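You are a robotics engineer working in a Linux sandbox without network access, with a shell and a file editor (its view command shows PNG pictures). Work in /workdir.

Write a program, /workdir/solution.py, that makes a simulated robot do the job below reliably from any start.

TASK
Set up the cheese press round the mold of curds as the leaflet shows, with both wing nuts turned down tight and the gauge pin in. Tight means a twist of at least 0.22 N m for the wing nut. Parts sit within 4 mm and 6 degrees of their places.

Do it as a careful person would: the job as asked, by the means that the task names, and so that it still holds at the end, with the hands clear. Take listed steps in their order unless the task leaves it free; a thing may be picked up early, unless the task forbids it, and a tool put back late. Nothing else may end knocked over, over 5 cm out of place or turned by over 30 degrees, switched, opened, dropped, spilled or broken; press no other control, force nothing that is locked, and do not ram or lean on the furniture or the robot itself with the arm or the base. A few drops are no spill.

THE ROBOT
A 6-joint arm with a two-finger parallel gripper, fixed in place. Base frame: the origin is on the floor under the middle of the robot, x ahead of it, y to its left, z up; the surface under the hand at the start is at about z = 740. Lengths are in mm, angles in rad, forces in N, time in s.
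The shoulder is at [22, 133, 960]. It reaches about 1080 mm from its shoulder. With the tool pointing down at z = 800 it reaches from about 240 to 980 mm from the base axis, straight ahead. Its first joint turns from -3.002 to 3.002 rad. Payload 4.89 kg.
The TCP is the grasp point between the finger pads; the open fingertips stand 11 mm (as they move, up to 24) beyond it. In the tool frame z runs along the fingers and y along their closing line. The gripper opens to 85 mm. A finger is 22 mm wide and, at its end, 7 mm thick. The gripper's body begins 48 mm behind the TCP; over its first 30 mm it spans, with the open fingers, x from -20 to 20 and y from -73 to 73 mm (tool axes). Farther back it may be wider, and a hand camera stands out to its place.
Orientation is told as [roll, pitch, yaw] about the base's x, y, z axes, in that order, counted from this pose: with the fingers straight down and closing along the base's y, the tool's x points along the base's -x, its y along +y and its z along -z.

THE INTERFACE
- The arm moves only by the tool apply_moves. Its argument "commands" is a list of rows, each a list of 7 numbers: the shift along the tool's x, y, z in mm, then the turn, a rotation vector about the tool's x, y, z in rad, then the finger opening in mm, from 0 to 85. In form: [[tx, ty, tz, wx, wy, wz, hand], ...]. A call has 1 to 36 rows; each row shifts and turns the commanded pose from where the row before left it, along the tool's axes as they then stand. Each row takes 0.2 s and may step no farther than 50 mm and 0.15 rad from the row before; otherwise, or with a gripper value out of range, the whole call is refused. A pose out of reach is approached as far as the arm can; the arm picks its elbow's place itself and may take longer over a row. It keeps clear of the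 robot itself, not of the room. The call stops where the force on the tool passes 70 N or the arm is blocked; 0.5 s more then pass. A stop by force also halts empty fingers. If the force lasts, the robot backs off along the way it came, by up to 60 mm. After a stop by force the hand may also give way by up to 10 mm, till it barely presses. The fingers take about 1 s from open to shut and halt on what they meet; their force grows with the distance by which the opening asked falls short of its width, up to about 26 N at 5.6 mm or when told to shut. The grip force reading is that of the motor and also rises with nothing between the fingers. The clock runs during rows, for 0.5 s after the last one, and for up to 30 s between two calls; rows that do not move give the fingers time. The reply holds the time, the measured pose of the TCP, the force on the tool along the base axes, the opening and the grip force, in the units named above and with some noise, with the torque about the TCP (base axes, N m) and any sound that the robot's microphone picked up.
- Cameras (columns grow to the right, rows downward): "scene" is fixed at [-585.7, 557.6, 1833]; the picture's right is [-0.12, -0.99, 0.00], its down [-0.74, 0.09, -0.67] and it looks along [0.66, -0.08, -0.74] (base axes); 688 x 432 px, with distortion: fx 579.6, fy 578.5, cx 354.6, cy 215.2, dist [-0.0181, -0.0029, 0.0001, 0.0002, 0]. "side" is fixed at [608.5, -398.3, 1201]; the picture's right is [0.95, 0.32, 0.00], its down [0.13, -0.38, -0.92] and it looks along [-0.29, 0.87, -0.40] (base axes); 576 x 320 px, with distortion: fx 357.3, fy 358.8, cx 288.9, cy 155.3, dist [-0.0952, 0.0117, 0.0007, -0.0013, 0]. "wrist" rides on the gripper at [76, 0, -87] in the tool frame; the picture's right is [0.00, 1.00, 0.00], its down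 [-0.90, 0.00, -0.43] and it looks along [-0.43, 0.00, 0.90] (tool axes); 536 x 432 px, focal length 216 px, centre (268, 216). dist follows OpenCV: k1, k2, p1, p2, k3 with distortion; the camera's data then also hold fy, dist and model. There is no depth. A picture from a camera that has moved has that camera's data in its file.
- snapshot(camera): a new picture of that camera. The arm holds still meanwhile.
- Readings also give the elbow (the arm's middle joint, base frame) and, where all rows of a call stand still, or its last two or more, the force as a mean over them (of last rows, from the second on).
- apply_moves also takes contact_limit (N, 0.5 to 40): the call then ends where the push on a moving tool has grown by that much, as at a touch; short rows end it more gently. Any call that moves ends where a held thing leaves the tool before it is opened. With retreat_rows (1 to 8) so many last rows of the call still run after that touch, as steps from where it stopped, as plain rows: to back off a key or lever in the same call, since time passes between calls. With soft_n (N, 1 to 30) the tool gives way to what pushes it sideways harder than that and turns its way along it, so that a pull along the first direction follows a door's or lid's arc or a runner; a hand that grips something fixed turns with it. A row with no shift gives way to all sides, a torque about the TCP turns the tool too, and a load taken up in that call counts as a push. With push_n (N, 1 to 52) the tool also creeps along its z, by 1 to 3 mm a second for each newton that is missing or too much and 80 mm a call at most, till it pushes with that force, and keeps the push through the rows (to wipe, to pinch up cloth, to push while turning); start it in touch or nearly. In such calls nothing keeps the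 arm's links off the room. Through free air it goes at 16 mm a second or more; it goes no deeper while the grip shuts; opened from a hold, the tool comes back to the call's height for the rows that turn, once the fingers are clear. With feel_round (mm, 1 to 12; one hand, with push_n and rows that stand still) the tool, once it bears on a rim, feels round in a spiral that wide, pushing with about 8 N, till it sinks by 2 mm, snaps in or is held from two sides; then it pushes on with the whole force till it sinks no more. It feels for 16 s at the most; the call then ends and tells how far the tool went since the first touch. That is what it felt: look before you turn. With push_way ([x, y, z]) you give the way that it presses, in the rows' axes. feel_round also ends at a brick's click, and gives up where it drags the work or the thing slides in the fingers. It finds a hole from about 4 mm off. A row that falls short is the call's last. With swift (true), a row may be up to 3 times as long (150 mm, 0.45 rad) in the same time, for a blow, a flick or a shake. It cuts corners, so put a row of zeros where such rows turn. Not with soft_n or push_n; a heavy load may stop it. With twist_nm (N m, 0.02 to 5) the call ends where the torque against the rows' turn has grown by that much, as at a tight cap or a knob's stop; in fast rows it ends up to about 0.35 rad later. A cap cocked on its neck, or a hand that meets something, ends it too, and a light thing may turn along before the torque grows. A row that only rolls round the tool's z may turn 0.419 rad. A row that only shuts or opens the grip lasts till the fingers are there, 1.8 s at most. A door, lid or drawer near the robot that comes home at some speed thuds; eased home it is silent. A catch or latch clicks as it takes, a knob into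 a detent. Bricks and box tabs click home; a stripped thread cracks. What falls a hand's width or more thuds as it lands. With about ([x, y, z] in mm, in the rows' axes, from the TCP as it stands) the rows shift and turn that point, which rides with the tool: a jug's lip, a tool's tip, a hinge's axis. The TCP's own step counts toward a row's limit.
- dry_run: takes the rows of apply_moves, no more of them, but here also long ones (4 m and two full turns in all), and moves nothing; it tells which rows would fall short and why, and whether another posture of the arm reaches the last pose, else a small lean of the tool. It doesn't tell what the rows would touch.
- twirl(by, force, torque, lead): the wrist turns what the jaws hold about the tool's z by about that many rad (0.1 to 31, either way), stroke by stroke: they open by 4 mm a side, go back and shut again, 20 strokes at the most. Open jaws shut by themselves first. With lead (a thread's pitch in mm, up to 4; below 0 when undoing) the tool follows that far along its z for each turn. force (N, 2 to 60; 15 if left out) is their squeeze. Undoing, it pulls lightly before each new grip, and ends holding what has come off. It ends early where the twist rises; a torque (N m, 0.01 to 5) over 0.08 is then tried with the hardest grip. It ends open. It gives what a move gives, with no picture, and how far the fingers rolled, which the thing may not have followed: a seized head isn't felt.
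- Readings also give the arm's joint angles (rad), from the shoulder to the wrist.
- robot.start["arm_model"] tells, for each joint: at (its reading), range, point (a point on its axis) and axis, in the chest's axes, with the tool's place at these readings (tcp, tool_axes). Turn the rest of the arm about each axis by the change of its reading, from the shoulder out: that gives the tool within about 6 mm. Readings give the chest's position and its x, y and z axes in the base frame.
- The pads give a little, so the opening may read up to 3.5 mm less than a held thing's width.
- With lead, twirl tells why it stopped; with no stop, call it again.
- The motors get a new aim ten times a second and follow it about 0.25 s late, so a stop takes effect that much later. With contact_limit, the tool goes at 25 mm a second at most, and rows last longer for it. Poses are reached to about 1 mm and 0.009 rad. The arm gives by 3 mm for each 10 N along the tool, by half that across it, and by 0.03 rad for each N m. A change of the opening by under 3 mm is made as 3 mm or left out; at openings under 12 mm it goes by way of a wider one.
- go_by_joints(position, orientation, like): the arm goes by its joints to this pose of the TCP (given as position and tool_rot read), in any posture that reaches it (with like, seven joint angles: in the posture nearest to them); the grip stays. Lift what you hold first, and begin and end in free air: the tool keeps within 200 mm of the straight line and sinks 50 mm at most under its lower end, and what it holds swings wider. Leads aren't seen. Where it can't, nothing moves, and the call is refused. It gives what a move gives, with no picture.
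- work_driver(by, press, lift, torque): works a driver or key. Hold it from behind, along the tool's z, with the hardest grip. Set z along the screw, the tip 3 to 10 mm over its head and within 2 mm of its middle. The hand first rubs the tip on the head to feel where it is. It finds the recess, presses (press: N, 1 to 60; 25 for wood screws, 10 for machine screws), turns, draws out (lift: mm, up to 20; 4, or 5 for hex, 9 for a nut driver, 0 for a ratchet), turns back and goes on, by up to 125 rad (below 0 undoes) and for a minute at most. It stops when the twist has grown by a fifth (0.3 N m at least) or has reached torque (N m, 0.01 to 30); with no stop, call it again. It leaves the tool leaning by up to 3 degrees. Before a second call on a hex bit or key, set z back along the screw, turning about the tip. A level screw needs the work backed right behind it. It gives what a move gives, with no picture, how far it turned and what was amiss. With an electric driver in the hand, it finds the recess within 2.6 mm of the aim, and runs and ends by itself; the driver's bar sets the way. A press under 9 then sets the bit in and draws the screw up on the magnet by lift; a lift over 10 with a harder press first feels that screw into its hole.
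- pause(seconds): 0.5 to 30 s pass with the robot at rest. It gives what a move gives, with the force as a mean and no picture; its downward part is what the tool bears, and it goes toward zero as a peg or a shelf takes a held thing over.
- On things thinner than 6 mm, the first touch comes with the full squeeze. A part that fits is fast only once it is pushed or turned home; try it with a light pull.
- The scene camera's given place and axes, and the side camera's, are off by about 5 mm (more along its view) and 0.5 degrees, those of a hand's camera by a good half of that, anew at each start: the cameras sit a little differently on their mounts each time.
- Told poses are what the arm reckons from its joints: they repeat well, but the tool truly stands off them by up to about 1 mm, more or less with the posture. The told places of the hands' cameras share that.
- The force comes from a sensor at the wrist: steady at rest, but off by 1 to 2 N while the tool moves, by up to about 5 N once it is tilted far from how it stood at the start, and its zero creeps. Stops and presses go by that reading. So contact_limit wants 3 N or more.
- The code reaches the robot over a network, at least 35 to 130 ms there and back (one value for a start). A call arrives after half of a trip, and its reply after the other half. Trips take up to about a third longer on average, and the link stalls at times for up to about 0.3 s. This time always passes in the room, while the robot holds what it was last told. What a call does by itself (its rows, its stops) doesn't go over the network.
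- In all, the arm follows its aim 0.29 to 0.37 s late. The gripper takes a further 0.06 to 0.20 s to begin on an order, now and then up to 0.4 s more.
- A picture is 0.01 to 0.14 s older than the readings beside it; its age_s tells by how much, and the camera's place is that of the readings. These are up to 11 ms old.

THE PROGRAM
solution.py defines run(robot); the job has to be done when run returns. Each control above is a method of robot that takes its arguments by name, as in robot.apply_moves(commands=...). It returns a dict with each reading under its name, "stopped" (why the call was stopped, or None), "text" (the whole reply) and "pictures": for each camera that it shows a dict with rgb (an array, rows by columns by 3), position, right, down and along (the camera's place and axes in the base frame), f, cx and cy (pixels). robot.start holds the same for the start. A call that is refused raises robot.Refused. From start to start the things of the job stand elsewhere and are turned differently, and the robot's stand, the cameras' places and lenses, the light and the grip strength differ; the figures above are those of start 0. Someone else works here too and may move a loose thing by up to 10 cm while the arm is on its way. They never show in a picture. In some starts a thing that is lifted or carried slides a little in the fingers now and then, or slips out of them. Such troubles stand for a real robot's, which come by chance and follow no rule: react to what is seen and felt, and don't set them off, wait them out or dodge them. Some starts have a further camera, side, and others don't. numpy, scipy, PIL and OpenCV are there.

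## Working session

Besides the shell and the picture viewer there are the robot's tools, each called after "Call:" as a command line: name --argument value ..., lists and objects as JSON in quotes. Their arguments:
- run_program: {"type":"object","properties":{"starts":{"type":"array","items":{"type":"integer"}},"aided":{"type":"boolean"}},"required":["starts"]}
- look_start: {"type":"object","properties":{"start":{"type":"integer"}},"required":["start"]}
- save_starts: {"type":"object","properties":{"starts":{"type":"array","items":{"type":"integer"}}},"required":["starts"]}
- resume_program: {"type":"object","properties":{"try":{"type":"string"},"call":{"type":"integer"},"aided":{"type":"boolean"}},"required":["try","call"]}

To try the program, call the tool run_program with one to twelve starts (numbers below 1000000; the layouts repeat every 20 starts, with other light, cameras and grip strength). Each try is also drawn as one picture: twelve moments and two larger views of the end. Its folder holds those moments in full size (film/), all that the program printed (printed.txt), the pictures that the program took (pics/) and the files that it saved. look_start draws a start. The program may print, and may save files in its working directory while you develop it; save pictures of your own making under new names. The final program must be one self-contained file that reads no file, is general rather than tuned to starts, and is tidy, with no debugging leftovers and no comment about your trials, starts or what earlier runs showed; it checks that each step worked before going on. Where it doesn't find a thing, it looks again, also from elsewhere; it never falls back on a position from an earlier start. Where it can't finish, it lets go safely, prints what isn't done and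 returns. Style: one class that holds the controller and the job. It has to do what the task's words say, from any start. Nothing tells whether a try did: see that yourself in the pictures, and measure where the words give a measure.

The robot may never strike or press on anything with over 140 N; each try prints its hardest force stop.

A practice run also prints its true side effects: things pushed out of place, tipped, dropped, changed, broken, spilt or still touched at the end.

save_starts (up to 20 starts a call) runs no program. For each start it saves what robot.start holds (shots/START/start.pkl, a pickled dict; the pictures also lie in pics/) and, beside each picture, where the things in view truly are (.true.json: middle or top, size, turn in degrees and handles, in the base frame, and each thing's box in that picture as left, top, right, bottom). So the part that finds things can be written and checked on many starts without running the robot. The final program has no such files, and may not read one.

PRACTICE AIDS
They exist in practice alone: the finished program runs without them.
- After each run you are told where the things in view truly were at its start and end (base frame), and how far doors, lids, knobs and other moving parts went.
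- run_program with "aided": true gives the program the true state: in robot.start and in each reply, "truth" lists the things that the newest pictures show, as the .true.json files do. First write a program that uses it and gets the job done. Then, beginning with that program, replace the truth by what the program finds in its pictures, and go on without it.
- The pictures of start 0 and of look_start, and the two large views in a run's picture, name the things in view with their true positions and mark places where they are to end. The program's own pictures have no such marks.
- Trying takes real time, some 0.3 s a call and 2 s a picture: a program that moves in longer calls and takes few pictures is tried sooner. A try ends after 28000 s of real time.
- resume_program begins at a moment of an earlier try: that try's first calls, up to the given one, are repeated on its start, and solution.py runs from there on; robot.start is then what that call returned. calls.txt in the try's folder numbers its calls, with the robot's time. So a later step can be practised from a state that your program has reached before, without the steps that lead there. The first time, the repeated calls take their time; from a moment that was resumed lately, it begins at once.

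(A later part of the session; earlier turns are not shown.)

```bash
cd /workdir && cat src/3_vision.py
```

```text
# ---------------------------------------------------------------------------- vision

FREE = (30, 30, 30, 1, 1, 1)              # slacks for fitting: any pose nearby,
LEVEL = (30, 30, 0.05, 1e-3, 1e-3, 1)     # or one that keeps its height and lean


def find_edges(rgb):
    """Places, normals' angles and weights of a picture's sharp edges; soft shadows are left out."""
    fine, wide = cv2.GaussianBlur(rgb, (0, 0), 0.6), cv2.GaussianBlur(rgb, (0, 0), 2.5)
    gx, gy, wx, wy = (cv2.Scharr(im, -1, dx, 1 - dx, scale=1 / 32) for im in (fine, wide) for dx in (1, 0))
    xx, yy, xy = (gx * gx).mean(2), (gy * gy).mean(2), (gx * gy).mean(2)
    angle = 0.5 * np.arctan2(2 * xy, xx - yy)
    size = np.sqrt(0.5 * (xx + yy + np.hypot(xx - yy, 2 * xy)))
    c, s = np.cos(angle), np.sin(angle)
    slope = np.sqrt(((wx * c[..., None] + wy * s[..., None]) ** 2).mean(2))
    rows, cols = np.indices(size.shape, np.float32)
    ahead, behind = (cv2.remap(size, cols + k * c, rows + k * s, cv2.INTER_CUBIC) for k in (1, -1))
    floor = np.percentile(size[:250], 25)
    strength = (size - slope - 0.5 * floor) / (wide.mean(2) + 25)
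    keep = (size >= ahead) & (size > behind) & (strength > 0.005)
    offset = 0.5 * (ahead - behind)[keep] / (2 * size - ahead - behind)[keep]
    places = np.c_[cols[keep] + offset * c[keep], rows[keep] + offset * s[keep]]
    return places, angle[keep], np.clip(strength[keep] / 0.025, 0, 1)


def make_view(picture, camera, blockers=()):
    """A picture made ready for fitting; blockers are (solids, pose) of things in the way."""
    rgb = np.asarray(picture["rgb"], np.float32)
    places, angles, weights = find_edges(rgb)
    doubled = np.c_[np.cos(2 * angles), np.sin(2 * angles)]
    field = np.zeros((*rgb.shape[:2], 2), np.float32)
    cols, rows = np.clip(places.round().astype(int), 0, (rgb.shape[1] - 1, rgb.shape[0] - 1)).T
    field[rows, cols] = doubled * weights[:, None]
    return SimpleNamespace(
        rgb=cv2.GaussianBlur(rgb, (0, 0), 0.8), camera=camera, blockers=list(blockers), picture=picture,
        focal=np.array([picture["f"], picture.get("fy", picture["f"])]), dist=picture.get("dist"),
        centre=np.array([picture["cx"], picture["cy"]]) - 0.5, size=np.array(rgb.shape[1::-1]),
        places=places, doubled=doubled, weights=weights, field=field, blurred={},
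        tree=cKDTree(np.c_[places, 2.0 * doubled]))


def behind(view, blockers, keep=2):
    """The same view with other things in the way; the first two, the hand and its load, stay."""
    return SimpleNamespace(**{**vars(view), "blockers": view.blockers[:keep] + blockers})


def told_camera(picture):
    return pose(picture["position"], np.c_[picture["right"], picture["down"], picture["along"]])


def project(view, points):
    """Pixels of points in the base frame; far outside the picture for those behind the camera."""
    local = (points - view.camera[:3, 3]) @ view.camera[:3, :3]
    flat = local[..., :2] / np.maximum(local[..., 2:], 1e-3)
    if view.dist is not None:
        r2 = np.minimum((flat * flat).sum(-1, keepdims=True), 1.5)
        flat = flat * (1 + view.dist[0] * r2 + view.dist[1] * r2 * r2)
    return flat * view.focal + view.centre


def in_picture(view, pixels, margin=3):
    return ((pixels > margin) & (pixels < view.size - 1 - margin)).all(-1)


def visible(view, points):
    """Which points lie in the picture with no known thing before them."""
    seen = in_picture(view, project(view, points))
    for solids, frame in view.blockers:
        back = inverse(frame)
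        seen[seen] = ~hidden(solids, carry(back, points[seen]), carry(back, view.camera[:3, 3]))
    return seen


def look_up(image, pixels):
    """The image's values at the nearest pixels."""
    cols = np.clip(pixels[..., 0] + 0.5, 0, image.shape[1] - 1).astype(np.intp)
    rows = np.clip(pixels[..., 1] + 0.5, 0, image.shape[0] - 1).astype(np.intp)
    return image[rows, cols]


def edge_field(view, blur):
    """Near edges, a vector of up to unit length at twice the angle of their normal."""
    if blur not in view.blurred:
        field = cv2.GaussianBlur(view.field, (0, 0), blur) * np.float32(2.6 * blur)
        view.blurred[blur] = field / np.maximum(1, np.linalg.norm(field, axis=2, keepdims=True))
    return view.blurred[blur]


def outline(part, frame, view):
    """The part's edges that this view should show: points, pixels and normals in the picture."""
    eye = carry(inverse(frame), view.camera[:3, 3])
    edges = [part.edges]
    for solid in part.solids:
        if solid.planes is None and solid.high - solid.low > 5:
            ratio = solid.outer / flat_distance(eye, (solid.x, 0))
            for side in (1, -1) if ratio < 0.9 else ():
                angle = heading(eye - solid.x * X) + side * np.arccos(ratio)
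                foot = solid.x * X + solid.outer * bearing(angle)
                edges.append(line(foot + solid.low * Z, foot + solid.high * Z, part.step))
    edges = np.vstack(edges)
    edges = edges[~hidden(part.solids, edges[:, :3], eye)]
    points = carry(frame, edges[:, :3])
    pixels = project(view, points)
    along = project(view, points + 0.1 * edges[:, 3:] @ frame[:3, :3].T) - pixels
    length = np.linalg.norm(along, axis=1) * np.linalg.norm(points - view.camera[:3, 3], axis=1)
    keep = visible(view, points) & (length > 0.03 * view.focal[0])
    return points[keep], pixels[keep], unit(along[keep, ::-1] * (-1, 1))


def double_angle(normals):
    return np.c_[normals[:, 0] ** 2 - normals[:, 1] ** 2, 2 * normals[:, 0] * normals[:, 1]]


def match(view, pixels, normals, reach):
    """For each point of an outline, how far off the nearest like edge is and how well it agrees."""
    doubled = double_angle(normals)
    _, index = view.tree.query(np.c_[pixels, 2.0 * doubled])
    offset = view.places[index] - pixels
    across = (offset * normals).sum(1)
    aside = np.maximum((offset * offset).sum(1) - across ** 2 - 0.6, 0)
    parallel = np.clip((view.doubled[index] * doubled).sum(1), 0, 1) ** 2
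    return across, view.weights[index] * parallel * np.exp(-0.5 * (across ** 2 + 0.5 * aside) / reach ** 2)


def agreement(part, frame, views, reach=0.8):
    """The share of the part's outline that the pictures show, from 0 to 1."""
    found = [match(view, *outline(part, frame, view)[1:], reach)[1] for view in views]
    found = np.concatenate(found)
    return found.sum() / (len(found) + 8)


def equations(view, frame, points, normals, reach):
    """Weighted rates of an outline's pixels by its part's shift and turn, and how far they are off."""
    pixels = project(view, points)
    across, weight = match(view, pixels, normals, reach)
    rate = 10 * np.stack([((project(view, points + 0.1 * step) - pixels) * normals).sum(1)
                          for step in np.eye(3)], axis=1)
    root = np.sqrt(weight)
    return np.c_[rate, np.cross(points - frame[:3, 3], rate)] * root[:, None], across * root


def nudged(frame, step):
    return pose(frame[:3, 3] + step[:3], turn(step[3:]) @ frame[:3, :3])


def fit(part, frame, views, slack=FREE, axes=np.eye(3), reaches=(2.5, 1.7, 1.2, 0.9, 0.7)):
    """Moves a pose until the part's outline lies on the edges.

    slack tells how far the pose may well be off, along and about the given axes.
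    """
    spread = np.kron(np.eye(2), axes)
    stiffness = spread @ np.diag(1 / np.square(slack)) @ spread.T
    first = frame
    for reach in reaches:
        outlines, seen_at = [(view, *outline(part, frame, view)) for view in views], frame
        for _ in range(2):
            normal = stiffness + np.diag([0.02, 0.02, 0.02, 4, 4, 4])
            pull = stiffness @ np.r_[first[:3, 3] - frame[:3, 3], rotvec(first @ inverse(frame))]
            for view, points, _, normals in outlines:
                rate, off = equations(view, frame, carry(frame @ inverse(seen_at), points), normals, reach)
                normal, pull = normal + rate.T @ rate, pull + rate.T @ off
            frame = nudged(frame, np.linalg.solve(normal, pull))
    return frame


def sweep(part, frame, views, shifts, blur, count=60):
    """A rough agreement of the part with the pictures, for each of many shifts of its pose."""
    total, weight = np.zeros(len(shifts)), 0.0
    for view in views:
        points, _, normals = outline(part, frame, view)
        if len(points) >= 8:
            pick = np.linspace(0, len(points) - 1, min(count, len(points))).astype(int)
            field = look_up(edge_field(view, blur), project(view, points[pick] + shifts[:, None]))
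            total += (field * double_angle(normals[pick])).sum(2).mean(1) * len(points)
            weight += len(points)
    return total / (weight + 8)


def grid(reach, step):
    """Level shifts within a circle."""
    x, y = np.mgrid[-(reach // step):reach // step + 1, -(reach // step):reach // step + 1] * step
    inside = np.hypot(x, y) <= reach
    return np.c_[x[inside], y[inside], np.zeros(inside.sum())]


def chart(middle, half, step=2.0):
    """The cells of a level map: its middle's pose and its half lengths along that pose's x and y."""
    y, x = np.mgrid[-half[1]:half[1] + 1:step, -half[0]:half[0] + 1:step]
    return SimpleNamespace(cells=carry(middle, np.dstack([x, y, 0 * x])), axes=middle[:3, :3], step=step)


def edge_map(views, area, z):
    """The views' edges laid on a map at heights z: their mean doubled direction, and their strength."""
    cells = (area.cells * (1, 1, 0) + np.multiply.outer(z, Z)).reshape(-1, 3)
    total, strength, count = np.zeros(len(cells), complex), np.zeros(len(cells)), np.full(len(cells), 0.1)
    for view in views:
        seen = np.flatnonzero(visible(view, cells))
        pixels = project(view, cells[seen])
        field = look_up(edge_field(view, 1.2), pixels) @ (1, 1j)
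        normals = np.c_[np.cos(np.angle(field) / 2), np.sin(np.angle(field) / 2)]
        dx, dy = (((project(view, cells[seen] + way) - pixels) * normals).sum(1) for way in area.axes.T[:2])
        weight = (250 / np.linalg.norm(cells[seen] - view.camera[:3, 3], axis=1)) ** 2
        total[seen] += weight * abs(field) * np.exp(2j * np.arctan2(dy, dx))
        strength[seen] += weight * abs(field)
        count[seen] += weight
    return tuple((value / count).reshape(area.cells.shape[:2]) for value in (total, strength))


def peaks(score, apart, count):
    """Rows and columns of the highest peaks that lie so many cells apart."""
    tops = np.argwhere(score >= cv2.dilate(score, np.ones((2 * apart + 1,) * 2)))
    return sorted(map(tuple, tops), key=lambda top: -score[top])[:count]


def likely_poses(kind, views, area, floor, count=3):
    """Upright poses on a floor at which a large part's telltale edges seem to show."""
    z = floor + RESTING[kind][0][2, 3]
    field = edge_map(views, area, z + TELLTALE[kind])[0]
    field = cv2.GaussianBlur(np.dstack([field.real, field.imag]).astype(np.float32), (0, 0), 1.0)
    edges = PARTS[kind].edges[abs(PARTS[kind].edges[:, 2] - TELLTALE[kind]) < 2.5]
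    half = int(PARTS[kind].radius / area.step) + 2
    round_part = PARTS[kind].solids[0].planes is None
    yaws, scores = [0.0] if round_part else np.arange(0, np.pi, min(0.05, 6 / PARTS[kind].radius)), []
    for yaw in yaws:
        cols, rows = (edges[:, :3] @ turn(yaw * Z).T / area.step + half + 0.5).astype(int).T[:2]
        kernel = np.zeros((2 * half + 1, 2 * half + 1, 2), np.float32)
        np.add.at(kernel, (rows, cols), -double_angle(edges[:, 3:] @ turn(yaw * Z).T) / len(edges))
        scores.append(sum(cv2.filter2D(field[..., i], -1, kernel[..., i], borderType=cv2.BORDER_CONSTANT)
                          for i in (0, 1)))
    best = np.argmax(scores, axis=0)
    return [pose((*area.cells[top][:2], z), turn(yaws[best[top]] * Z) @ area.axes)
            for top in peaks(np.max(scores, axis=0), 8, count)]


def likely_places(views, area, z):
    """Small spots at which edges of all directions crowd together, as they do on a small part."""
    field, strength = edge_map(views, area, z)
    real, imag, strength = (cv2.GaussianBlur(value, (0, 0), 6 / area.step)
                            for value in (field.real, field.imag, strength))
    crowd = strength - np.hypot(real, imag)
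    crowd -= cv2.GaussianBlur(crowd, (0, 0), 22 / area.step)
    return [area.cells[top] for top in peaks(crowd, 5, 30) if crowd[top] > 0.06]


def evidence(part, frame, views):
    """By how much, in mm a view, the outline that shows outweighs that which is missing."""
    found = np.concatenate([match(view, *outline(part, frame, view)[1:], 0.8)[1] for view in views])
    return (found - 0.3).sum() * part.step / len(views)


def best_pose(part, guesses, views, shifts):
    """The pose that suits the views best, starting from guesses that may be off by the shifts."""
    rough = []
    for guess in guesses:
        scores = sweep(part, guess, views, shifts, 1.3, 50)
        rough.append((scores.max(), shifted(guess, shifts[scores.argmax()])))
    rough.sort(key=lambda item: -item[0])
    fits = [fit(part, frame, views, (10, 10, 3, 0.3, 0.3, 1)) for _, frame in rough[:1 + min(3, len(rough) // 8)]]
    return max(fits, key=lambda frame: evidence(part, frame, views))


def calibrate(views, thing):
    """How the hand camera truly sits against its told pose.

    Fits that error to the open finger pads and to a level thing of known height, whose place
    is fitted along with it.
    """
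    error = np.eye(4)
    for reach in np.repeat((4, 3, 2, 1.4, 1, 0.7), 3):
        normal, pull = np.diag([0.02, 0.02, 0.02, 100, 100, 100, 0.02, 0.02, 1e6, 1e9, 1e9, 100]), np.zeros(12)
        for view in views:
            for seen_in, part, frame, weight, loose in ((view, thing.part, thing.pose, 1, 1),
                                                        (behind(view, [], 0), PADS, view.tool, 4, 0)):
                points, _, normals = outline(part, frame, seen_in)
                rate, off = equations(view, frame, points, normals, reach)
                axes, lever = view.camera[:3, :3], frame[:3, 3] - view.camera[:3, 3]
                row = np.c_[-rate[:, :3] @ axes, -(rate[:, 3:] + np.cross(lever, rate[:, :3])) @ axes, loose * rate]
                normal, pull = normal + weight * row.T @ row, pull + weight * row.T @ off
        step = np.linalg.solve(normal, pull)
        change = nudged(np.eye(4), step[:6])
        error, thing.pose = error @ change, nudged(thing.pose, step[6:])
        for view in views:
            view.camera = view.camera @ change
    return error
```

```bash
cd /workdir && cat src/4_arm.py src/5_control.py
```

```text
# ---------------------------------------------------------------------------- the arm

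SMALLEST = np.r_[1, 1, 1, np.radians([0.5, 0.5, 0.5])]      # the arm's smallest shifts and turns
STANDOFF = 40.0     # from this far the hand has a last look at what it is about to take
HOVER = 26.0        # and from this high above it at the place where that is to go


def arm_pose(arm, joints):
    """The tool's pose at these joint angles, with a point on each joint's axis and the axes."""
    frame, points, axes = arm.chest, [], []
    for point, axis, change in zip(arm.points, arm.axes, joints - arm.at):
        points.append(carry(frame, point))
        axes.append(frame[:3, :3] @ axis)
        rotation = turn(axis * change)
        frame = frame @ pose(point - rotation @ point, rotation)
    return frame @ arm.tool, np.array(points), np.array(axes)


def arm_joints(arm, tool, near):
    """Joint angles close to the given ones that bring the tool to a pose, or None."""
    joints = np.array(near, float)
    for _ in range(30):
        reached, points, axes = arm_pose(arm, joints)
        rotation = cv2.Rodrigues(tool[:3, :3] @ reached[:3, :3].T)[0].ravel()
        miss = np.r_[(tool[:3, 3] - reached[:3, 3]) / 400, rotation]
        if abs(miss).max() < 1e-3:
            return joints
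        rates = np.c_[np.cross(axes, reached[:3, 3] - points) / 400, axes].T
        step = np.linalg.solve(rates.T @ rates + 1e-4 * np.eye(6), rates.T @ miss)
        joints += step / max(1, abs(step).max() / 0.4)
    return None


def arm_balls(arm, joints):
    """Middles and radii of balls that cover the forearm and the wrist."""
    _, points, axes = arm_pose(arm, joints)
    links = [(points[2], points[3] - 120 * axes[2], 42), (points[3] + 160 * axes[3], points[4], 46),
             (points[4], points[5] - 100 * axes[5], 46), (points[5] - 140 * axes[5], points[5], 46)]
    along = np.linspace(0, 1, 9)[:, None]
    return (np.vstack([a + along * (b - a) for a, b, _ in links]),
            np.repeat([radius for _, _, radius in links], len(along)))


def tool_axes(yaw, pitch=0.0, roll=0.0):
    return turn(yaw * Z) @ turn(pitch * Y) @ turn(roll * X) @ DOWN


def poses_between(start, goal, step=40.0, long_way=False):
    """Poses along a straight move, in steps that one row may take."""
    lean = rotvec(swing(start[:3, 2], goal[:3, 2]))
    twist = rotvec((turn(lean) @ start[:3, :3]).T @ goal[:3, :3])[2]
    twist -= 2 * np.pi * np.sign(twist) * long_way
    shift = goal[:3, 3] - start[:3, 3]
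    count = int(np.ceil(max(np.linalg.norm(shift) / step, np.hypot(np.linalg.norm(lean), twist) / 0.14, 1)))
    return [pose(start[:3, 3] + t * shift, turn(t * lean) @ start[:3, :3] @ turn(t * twist * Z))
            for t in np.arange(1, count + 1) / count]


class Setback(Exception):
    """A step went wrong."""



# ---------------------------------------------------------------------------- the controller and the job

class CheesePress:
    """Drives the robot through the leaflet's steps."""

    def __init__(self, robot):
        self.robot, self.reading = robot, robot.start
        model = robot.start["arm_model"]
        self.turning = [i for i, axis in enumerate(model["axis"]) if any(axis)]
        at, limits, points, axes = (np.array(model[key], float)[self.turning]
                                    for key in ("at", "range", "point", "axis"))
        self.arm = SimpleNamespace(
            at=at, limits=limits, points=points, axes=unit(axes),
            chest=pose(robot.start["chest position"], np.transpose(robot.start["chest axes"])),
            tool=pose(model["tcp"], Rotation.from_matrix(np.transpose(model["tool_axes"])).as_matrix()))
        self.opening = 85.0             # as last asked for
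        self.table = 740.0              # the height of the table's top
        self.base = self.mat = None
        self.things = []                # all that is known to stand about
        self.held = self.grip = None    # the thing in the fingers, and its pose in the tool frame
        self.width = 0.0                # the opening that was read on taking it
        self.failed = []                # tool poses of grasps that didn't work
        self.mount = inverse(self.tool()) @ told_camera(robot.start["pictures"]["wrist"])
        self.mount_error = np.eye(4)

    # ------------------------------------------------------------------------ moving

    def tool(self):
        roll, pitch, yaw = self.reading["tool_rot"]
        return pose(self.reading["position"], tool_axes(yaw, pitch, roll))

    def joints(self):
        return np.array(self.reading["joint angles"], float)[self.turning]

    def force(self):
        return np.array(self.reading.get("mean force", self.reading["ft_force"]))

    def send(self, poses, rest=0, **options):
        """Runs through poses, then stands still for some rows; tells why the call stopped, if it did."""
        rows, last = [], self.tool()
        for target in poses:
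            step = inverse(last) @ target
            rows.append(np.r_[step[:3, 3], rotvec(step), self.opening].round(6).tolist())
            last = target
        rows += [[0.0] * 6 + [float(self.opening)]] * rest
        for first in range(0, len(rows), 36):
            self.reading = self.robot.apply_moves(commands=rows[first:first + 36], **options)
            if self.reading["stopped"]:
                return self.reading["stopped"]
        return None

    def glide(self, goal, step=40.0, **options):
        """A straight move."""
        return self.send(poses_between(self.tool(), goal, step), **options)

    def shift(self, by, step=40.0, **options):
        return self.glide(shifted(self.tool(), by), step, **options)

    def align(self, goal):
        """A short straight move that ends as near its goal as the arm's smallest steps allow."""
        if self.glide(goal, rest=1):
            raise Setback(self.reading["stopped"])
        miss = np.r_[goal[:3, 3] - self.tool()[:3, 3], rotvec(goal @ inverse(self.tool()))]
        steps = np.round(0.9 * miss / SMALLEST)
        if steps.any():
            self.glide(nudged(self.tool(), steps * SMALLEST))

    def feel(self, by, step=1.0, limit=4.0):
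        """A slow move that ends at a touch; tells whether it did."""
        return bool(self.shift(by, step, contact_limit=limit))

    def roll(self, angle, lead=0.0, step=0.4, **options):
        """Lets the fingers move, then rolls the tool about its z, following a thread of this lead."""
        return self.send([self.tool() @ pose(lead * part / (2 * np.pi) * Z, turn(part * Z))
                          for part in np.linspace(0, angle, 2 + int(abs(angle) / step))], **options)

    def set_fingers(self, opening):
        self.opening = float(np.clip(opening, 0, 85))
        self.send([], rest=1)

    def holding(self):
        return self.reading["grip_width"] > self.opening + 1.5

    # ------------------------------------------------------------------------ keeping clear

    def obstacles(self, *ignore):
        """Points on all the things that the arm has to keep off."""
        return np.vstack([[(0, 0, -1e4)]] + [
            carry(thing.pose, thing.part.skin) for thing in self.others(self.held, *ignore)])

    def others(self, *ignore):
        return [thing for thing in self.things if not any(thing is other for other in ignore)]

    def floor(self, points):
        """The height of the board, the mat or the table under each point."""
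        height = np.full(len(points), self.table)
        for thing in (self.mat, self.base):
            local = carry(inverse(thing.pose), points) * (1, 1, 0) - 5 * Z
            height[distance_to(thing.part.solids[:1], local) < 1.0] = thing.pose[2, 3]
        return height

    def headroom(self, tool, opening):
        """How far the hand is above the floor under it."""
        points = carry(tool, hand(round(opening)).skin)
        return (points[:, 2] - self.floor(points)).min()

    def clearance(self, tool, opening, points, grip=None):
        """The narrowest gap between the points and the hand, with its load if a grip is given."""
        near = carry(inverse(tool), points[np.linalg.norm(points - tool[:3, 3], axis=1) < 210])
        gaps = distance_to(hand(round(opening)).solids, near)
        if grip is not None:
            gaps = np.minimum(gaps, distance_to(self.held.part.solids, carry(inverse(grip), near)))
        return gaps.min(initial=60.0)

    def arm_is_free(self, joints, points, margin=12.0):
        """Whether joint angles are within their limits and keep the arm's links off everything."""
        if not self.within_limits(joints):
            return False
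        middles, radii = arm_balls(self.arm, joints)
        lowest = (middles[:, 2] - radii).min() - margin
        high = points[points[:, 2] > lowest]
        return lowest > self.table + MAT and not (len(high) and (cKDTree(high).query(middles)[0] < radii + margin).any())

    def within_limits(self, joints, margin=0.02):
        return joints is not None and bool(
            ((joints > self.arm.limits[:, 0] + margin) & (joints < self.arm.limits[:, 1] - margin)).all()
            and abs(np.sin(joints[4])) > 0.25)

    def posture(self, tool):
        """The joint angles for a pose, elbow up as at the start, or None where it is out of reach."""
        joints = self.arm.at.copy()
        start = arm_pose(self.arm, joints)[0]
        joints[0] += heading(tool[:3, 3]) - heading(start[:3, 3])
        start = arm_pose(self.arm, joints)[0]
        level = pose(tool[:3, 3], swing(start[:3, 2], tool[:3, 2]) @ start[:3, :3])
        for stage in poses_between(start, level, 300)[2::3] + [level]:
            joints = arm_joints(self.arm, stage, joints)
            if joints is None:
                return None
        joints[5] = (joints[5] + rotvec(inverse(level) @ tool)[2] + np.pi) % (2 * np.pi) - np.pi
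        return joints if self.within_limits(joints, 0.1) else None

    def way_to(self, goal, margin=16.0):
        """Poses of a free way to a goal: straight if that will do, else up, across and down."""
        start, points = self.tool(), self.obstacles()
        openings = {round(self.reading["grip_width"])} | (set() if self.held else {round(self.opening)})

        def gap(tool):
            return min(self.clearance(tool, opening, points, self.grip) for opening in openings)

        def free(way):
            joints = self.joints()
            for before, tool in zip([start] + way, way):
                joints = arm_joints(self.arm, tool, joints)
                upright = min(flat_distance(tool[:3, 3], end[:3, 3]) for end in (start, goal)) < 1
                if (not self.arm_is_free(joints, points, 6.0) or gap(tool) < (least if upright else margin)
                        or gap(shifted(tool, (before - tool)[:3, 3] / 2)) < least):
                    return False
            return True

        least = min(5.0, gap(start) - 1.5, gap(goal) - 1.5)
        for height, long_way in product((125, 190, 260, 310, 370), (False, True)):
            over = [shifted(end, max(0, self.table + height - end[2, 3]) * Z) for end in (start, goal)]
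            way = poses_between(*over, long_way=long_way)
            if over[0][2, 3] > start[2, 3]:
                way = poses_between(start, over[0]) + [over[0]] + way
            if over[1][2, 3] > goal[2, 3]:
                way = way + [over[1]] + poses_between(over[1], goal)
            if free(way):
                return way
        return None

    def travel(self, goal):
        """Goes through free air to a pose and comes to rest there."""
        way = self.way_to(goal)
        if way is None:
            raise Setback("no free way for the arm")
        if self.send(way, rest=1):
            raise Setback(self.reading["stopped"])

    # ------------------------------------------------------------------------ looking

    def snap(self, camera="wrist"):
        return self.robot.snapshot(camera=camera)["pictures"][camera]

    def view(self, picture=None):
        """A calibrated view of the hand camera, with the tool's pose at that moment."""
        picture = self.snap() if picture is None else picture
        told = told_camera(picture)
        tool = told @ inverse(self.mount)
        load = (self.held.part.solids, tool @ self.grip) if self.held else ([], tool)
        view = make_view(picture, told @ self.mount_error,
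                         [(hand(round(self.reading["grip_width"])).solids[3:], tool), load])
        view.tool = tool
        return view

    def among(self, views, place, *ignore):
        """The views with the known things around a place in the way."""
        near = [(thing.part.solids, thing.pose) for thing in self.others(self.held, *ignore)
                if flat_distance(thing.pose[:3, 3], place) < thing.part.radius + 110]
        return [behind(view, near) for view in views]

    def look_at(self, place, spots=((70, 0), (-5, 65), (-5, -65)), lowest=105):
        """Views of a place from above; each spot is where it is to lie along the tool's x and y."""
        if not self.held:
            self.opening = 85.0
        views, points = [], self.obstacles()
        for spot in spots:
            for lift, swerve in product((0, 40, 85, 145), (0, 0.7, -0.7, 1.5, -1.5, 2.3, -2.3)):
                axes = tool_axes(heading(self.base.pose[:3, 1]) + swerve)
                tool = pose(place + (lowest + lift) * Z - axes @ (*spot, 0), axes)
                if (self.clearance(tool, 85, points, self.grip) > 18
                        and self.arm_is_free(self.posture(tool), points) and self.way_to(tool)):
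                    self.travel(tool)
                    views.append(self.view())
                    break
        return views
```

```bash
cd /workdir && cat src/6_search.py src/8_job.py
```

```text
    # ------------------------------------------------------------------------ getting one's bearings

    def spot(self, kind, views, area, floor):
        """The pose of the base or the mat as the views show it in an area, or None."""
        part = PARTS[kind]
        fits = [fit(part, frame, views, LEVEL, reaches=(4, 3, 2, 1.4, 1))
                for frame in likely_poses(kind, views, area, floor)]
        frame = max(fits, key=lambda frame: agreement(part, frame, views))
        return facing_away(frame) if agreement(part, frame, views) > 0.4 else None

    def find_base(self):
        """Finds the base roughly: in the scene camera's picture, or else from above."""
        self.shift(max(0, self.table + 350 - self.tool()[2, 3]) * Z)
        high, area = self.tool(), chart(pose(), (1100, 1100), 4.0)
        for angle in (None, 0, 0.6, -0.6, 1.2, -1.2):
            if angle is not None:
                self.travel(pose(axes=turn(angle * Z)) @ high)
            picture = self.snap("scene" if angle is None else "wrist")
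            frame = self.spot("base", [make_view(picture, told_camera(picture))], area, self.table + MAT)
            if frame is not None:
                self.base = make_thing("base", frame)
                self.things = [self.base]
                return
        raise Setback("the base is nowhere to be seen")

    def calibrate_camera(self):
        """Finds the base exactly, and on it the hand camera's true pose; returns the views taken."""
        pictures, mounts, away = [], [], heading(self.base.pose[:3, 1])
        for yaw, pitch in ((1.5, 0), (-1.5, 0), (0, -0.4), (0, 0.35)):
            self.travel(pose(carry(self.base.pose, (0, -70, 282)), tool_axes(away + yaw, pitch)))
            pictures.append(self.snap())
            mounts.append(inverse(self.tool()) @ told_camera(pictures[-1]))
        mount = np.mean(mounts, axis=0)
        self.mount = pose(mount[:3, 3], Rotation.from_matrix(mount[:3, :3]).as_matrix())
        self.mount_error = np.eye(4)
        views = [self.view(picture) for picture in pictures]
        frame = self.spot("base", views, chart(self.base.pose, (280, 240), 3.0), self.table + MAT)
        if frame is None:
            raise Setback("the base is no longer where it was")
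        self.base.pose = frame
        self.touch_board()
        self.mount_error = calibrate(views, self.base)
        if min(agreement(self.base.part, self.base.pose, [view]) for view in views) < 0.45:
            raise Setback("the hand camera's pictures of the base don't agree")
        return views

    def touch_board(self):
        """Feels how high the base's top is."""
        self.opening = 20.0
        self.travel(pose(carry(self.base.pose, (0, 0, 50)), tool_axes(heading(self.base.pose[:3, 1]))))
        touched = self.feel(-45 * Z)
        top = self.tool()[2, 3] - fingertip(20)
        self.shift(40 * Z)
        if not touched:
            raise Setback("the base's top can't be felt")
        self.base.pose[2, 3], self.table = top, top - BOARD - MAT

    def survey(self, views):
        """Finds the mat and all the parts."""
        frame = self.spot("mat", views, chart(self.base.pose, (560, 320), 4.0), self.table)
        if frame is None:
            raise Setback("the mat is nowhere to be seen")
        self.mat = make_thing("mat", frame)
        self.things.append(make_thing("leaflet", frame @ pose((-110, 195, -MAT), turn(-0.52 * X))))
        for x in (-330, -170, 20, 220, 400):
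            views += self.look_at(carry(frame, (x, -70, 0)), [(0, 0)], 235)
        self.mat.pose = fit(self.mat.part, frame, self.among(views, frame[:3, 3]), LEVEL)
        area = chart(frame @ pose(-40 * Y), (500, 200))
        self.scan_large(views, area)
        self.search(LARGE + SMALL, frame[:3, 3], self.leads(views, area))

    def follow_base(self):
        """Finds the base anew, with all that is on it; tells whether it has moved."""
        before = self.base.pose
        views = self.look_at(before[:3, 3], ((-40, 90), (-40, -90)), 300)
        stack, fits = [thing for thing in self.things if thing.step], []
        for frame in likely_poses("base", views, chart(before, (280, 240), 3.0), self.table + MAT):
            frame = facing_away(frame)
            blockers = [(thing.part.solids, frame @ inverse(before) @ thing.pose) for thing in stack]
            masked = [behind(view, blockers) for view in views]
            frame = fit(self.base.part, frame, masked, LEVEL)
            fits.append((agreement(self.base.part, frame, masked), frame))
        seen, frame = max(fits, key=lambda item: item[0])
        if seen < 0.35:
            raise Setback("the base is no longer to be seen")
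        for thing in stack + [self.base]:
            thing.pose = frame @ inverse(before) @ thing.pose
        return np.linalg.norm(carry(frame, ROD_X * X) - carry(before, ROD_X * X)) > 3

    # ------------------------------------------------------------------------ finding things

    def known(self, kind):
        return [thing for thing in self.things if thing.kind == kind]

    def missing(self, kinds):
        return [kind for kind in kinds if len(self.known(kind)) < sum(step.kind == kind for step in STEPS)]

    def unmasked(self, views):
        """The views without what the known things hide."""
        blockers = [(thing.part.solids, thing.pose) for thing in self.others(self.held) + [self.mat]]
        return [behind(view, blockers) for view in views]

    def best_views(self, views, place, count=4):
        """The nearest of the views that show a place, with the known things in the way."""
        probes = place + grid(10, 10)
        views = [view for view in self.among(views, place) if visible(view, probes).mean() > 0.5]
        return sorted(views, key=lambda view: np.linalg.norm(view.camera[:3, 3] - place))[:count]

    def judged(self, kind, frame, views):
        """A thing at a pose, with how well the views bear it out."""
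        thing = make_thing(kind, frame)
        thing.seen, thing.evidence = agreement(thing.part, frame, views), evidence(thing.part, frame, views)
        thing.sure = thing.evidence > 34 if kind in SMALL else thing.seen > (0.6 if kind in BARS else 0.45)
        return thing

    def identify(self, kind, views, guess, reach, rests=None):
        """A thing of this kind as it best suits the views, near a level guess of where it rests."""
        place, part = guess[:3, 3] * (1, 1, 0), PARTS[kind]
        floors = np.unique(self.floor(place + grid(part.radius + 4, part.radius / 2)))
        guesses = [pose(place, guess[:3, :3]) @ rest for rest in rests or RESTING[kind]]
        frame = best_pose(part, guesses, views, np.vstack([grid(reach, 2.0) + z * Z for z in floors]))
        heights = floors + RESTING[kind][0][2, 3]
        level = heights[abs(heights - frame[2, 3]).argmin()]
        points = carry(frame, part.skin)
        gap = (points[:, 2] - self.floor(points)).min()
        up = frame[:3, 2] * (np.sign(frame[2, 2]) if kind in REVERSIBLE else 1)
        if angle_between(up, Z) < 0.1 and abs(level - frame[2, 3]) < 3 and kind != "pin":
            frame = fit(part, pose((*frame[:2, 3], level), turn(heading(frame[:3, 0]) * Z)), views, LEVEL)
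        elif abs(up[2]) < 0.2 and len(floors) == 1 and abs(gap) < 3:
            frame = fit(part, shifted(frame, -gap * Z), views, (3, 3, 0.2, 0.3, 0.3, 0.3))
        return self.judged(kind, frame, views)

    def scan_large(self, views, area):
        """Takes note of the missing parts that the views show standing upright in an area."""
        for kind in self.missing(LARGE + ("pin",)):
            found = []
            for guess in likely_poses(kind, self.unmasked(views), area, self.table + MAT):
                near = self.best_views(views, guess[:3, 3] + 8 * Z, 6)
                if len(near) > 1:
                    found.append(self.identify(kind, near, guess, 6, RESTING[kind][:1] * (kind == "pin")))
            found = [thing for thing in found if thing.sure]
            if found:
                self.things.append(max(found, key=lambda thing: thing.seen))
                if kind == "pin" and not self.known("stand"):
                    self.things.append(make_thing("stand", pose(carry(self.things[-1].pose, -66 * Z))))

    def leads(self, views, area):
        """Places where the views show something small that isn't known yet."""
        z = self.floor(area.cells.reshape(-1, 3)).reshape(area.cells.shape[:2]) + 6
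        places = likely_places(self.unmasked(views), area, z)
        return [place * (1, 1, 0) + (self.floor(place[None])[0] + 6) * Z for place in places]

    def scan(self, views, place):
        """Takes note of the missing parts that close views show around a place."""
        self.scan_large(views, chart(pose(place), (230, 230)))
        for lead in self.leads(views, chart(pose(place), (120, 120)))[:10]:
            near = self.best_views(views, lead)
            taken = np.linalg.norm(self.obstacles() - lead, axis=1).min() < 7
            if self.missing(SMALL) and len(near) > 1 and not taken:
                kinds = [kind for kind in SMALL if kind != "pin" or self.missing([kind])]
                best = max((self.identify(kind, near, pose(lead), 8) for kind in kinds),
                           key=lambda thing: thing.evidence)
                if best.sure and self.missing([best.kind]):
                    self.things.append(best)

    def search(self, kinds, near, leads=()):
        """Looks at the leads, then all over the table from near to far, till no such part is missing."""
        raster = chart(self.mat.pose @ pose(-50 * Y), (480, 180), 120.0).cells.reshape(-1, 3)
        visited = []
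        for place in list(leads) + sorted(raster, key=lambda place: flat_distance(place, near)):
            explained = np.linalg.norm(self.obstacles() - place, axis=1).min() < 12
            if not self.missing(kinds):
                return
            if not explained and all(flat_distance(place, other) > 70 for other in visited):
                visited.append(place)
                views = self.look_at(place, ((20, 55), (20, -55)), 125)
                if len(views) > 1:
                    self.scan(views, place)

    def find(self, kind):
        """A part of this kind that is still to be placed, just as it lies now."""
        place = self.tool()[:3, 3]
        for _ in range(4):
            if all(thing.step for thing in self.known(kind)):
                self.search([kind], place)
            old = next((thing for thing in self.known(kind) if not thing.step), None)
            if old is None:
                break
            place = old.pose[:3, 3]
            views = self.look_at(place)
            self.things = self.others(old)
            if len(views) > 1:
                near = self.among(views, place)
                guess = pose(place, turn(heading(old.pose[:3, 0]) * Z))
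                for thing in (self.identify(kind, near, guess, 6),
                              self.judged(kind, fit(old.part, old.pose, near), near)):
                    if thing.sure:
                        self.things.append(thing)
                        return thing
                self.scan(views, place)
        raise Setback(f"the {kind} is nowhere to be seen")

    # ------------------------------------------------------------------------ tightening

    def stroke(self, nut):
        """Pinches a nut's hub and turns it by half a turn, or till it is tight.

        Near its seat it goes slowly, as there the pads slip on the hub and then drive the wings.
        """
        zero, first = self.reading["torque"][2], self.joints()[5]
        last = min(first + np.pi, self.arm.limits[5, 1] - 0.15)
        stiff = nut.stiff or nut.turned + last - first > RUN + 0.2
        self.opening, twist, creep = HUB - 8, 0.0, 0
        if not stiff:
            stiff = bool(self.roll(last - first, PITCH, twist_nm=0.15 if nut.turned < RUN / 2 else 0.4))
        while stiff and twist < TIGHT and self.joints()[5] < last - 0.03 and self.holding():
            if creep:
                self.roll(0.02)
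                creep -= 1
            elif self.roll(min(0.8, last - self.joints()[5]), PITCH, 0.025, twist_nm=max(0.15, 0.4 - twist)):
                creep = 6
            twist = self.reading["torque"][2] - zero
        cocked = twist >= TIGHT and nut.turned < RUN / 2
        if cocked:
            self.roll(max(-1.5, -2.9 - self.joints()[5]))
        angle = self.joints()[5] - first
        nut.turned, nut.stiff, nut.tight = nut.turned + angle, twist > 0.1, twist >= TIGHT and not cocked
        nut.pose = nudged(nut.pose, np.r_[0, 0, -PITCH * angle / (2 * np.pi), 0, 0, -angle])
        nut.pose[2, 3] = max(nut.pose[2, 3], self.base.pose[2, 3] + ROD_TOP)
        if cocked:
            raise Setback("the nut jams on its thread")

    def turn_down(self, nut):
        """Turns a nut down by six half turns at most, so that the other one can keep up with it."""
        place = nut.pose[:3, 3] + (fingertip(HUB) + 13) * Z
        tools = [pose(place, tool_axes(heading(side * nut.pose[:3, 0]))) for side in (1, -1)]
        tool = min(tools, key=lambda tool: np.inf if self.posture(tool) is None else self.posture(tool)[5])
        self.opening = 48.0
        self.travel(tool)
        self.align(tool)
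        if self.feel(-18 * Z, 3.0, 5.0):
            raise Setback("something is in the way of the fingers")
        for left in range(5, -1, -1):
            self.stroke(nut)
            there, self.opening = self.holding(), 48.0
            if nut.tight or not there or not left or self.joints()[5] < 0.15:
                break
            self.roll(-np.pi)
        self.set_fingers(48)
        self.shift(30 * Z)
        if not there and not self.follow_base() or nut.turned > 1.6 * RUN and not nut.tight:
            nut.step = None
            raise Setback("the nut hasn't taken hold on its rod")

    # ------------------------------------------------------------------------ the job

    def recover(self):
        """Frees the hand after a setback."""
        tool = self.tool()
        if self.held and self.holding():
            self.shift(10 * Z, 5.0)
            return self.lay_aside()
        if self.held:
            place = carry(tool, self.grip[:3, 3])
            place[2] = self.floor(place[None])[0]
            self.held.pose = pose(place) @ RESTING[self.held.kind][0]
            self.held = self.grip = None
        self.set_fingers(max(self.opening, self.reading["grip_width"] + 6))
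        self.feel(-30 * tool[:3, 2], 5.0, 10.0)

    def steps_left(self):
        done = [thing.step for thing in self.things]
        return [step for step in STEPS if step not in done]

    def advance(self):
        """Does the next thing that is due."""
        step, loose = self.steps_left()[0], [nut for nut in self.known("nut") if not nut.tight]
        if self.mat is None:
            self.find_base()
            self.survey(self.calibrate_camera())
        elif step.kind == "pin" and loose:
            self.turn_down(min(loose, key=lambda nut: nut.turned))
        else:
            self.install(step)

    def give_up(self, reason):
        """Lets go safely and tells what isn't done."""
        with suppress(Setback, self.robot.Refused):
            self.recover()
        if self.held:
            self.feel(-400 * Z, 3.0, 5.0)
            self.let_go()
        left = [step.kind for step in self.steps_left()]
        print(f"Not finished, as {reason}. Not in place: {', '.join(left)}."
              + " The wing nuts are not tight." * (sum(nut.tight for nut in self.known("nut")) < 2))

    def work(self):
        """Goes through the leaflet; after a setback the step is tried anew."""
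        setbacks, troubled = Counter(), False
        while self.steps_left():
            stage = len(self.steps_left())
            try:
                if troubled:
                    self.recover()
                self.advance()
                troubled = False
            except (Setback, self.robot.Refused) as setback:
                setbacks[stage], troubled = setbacks[stage] + 1, True
                if setbacks[stage] > 7:
                    self.give_up(setback)
                    break
        self.shift(max(0, self.table + 380 - self.tool()[2, 3]) * Z)


def run(robot):
    CheesePress(robot).work()
```

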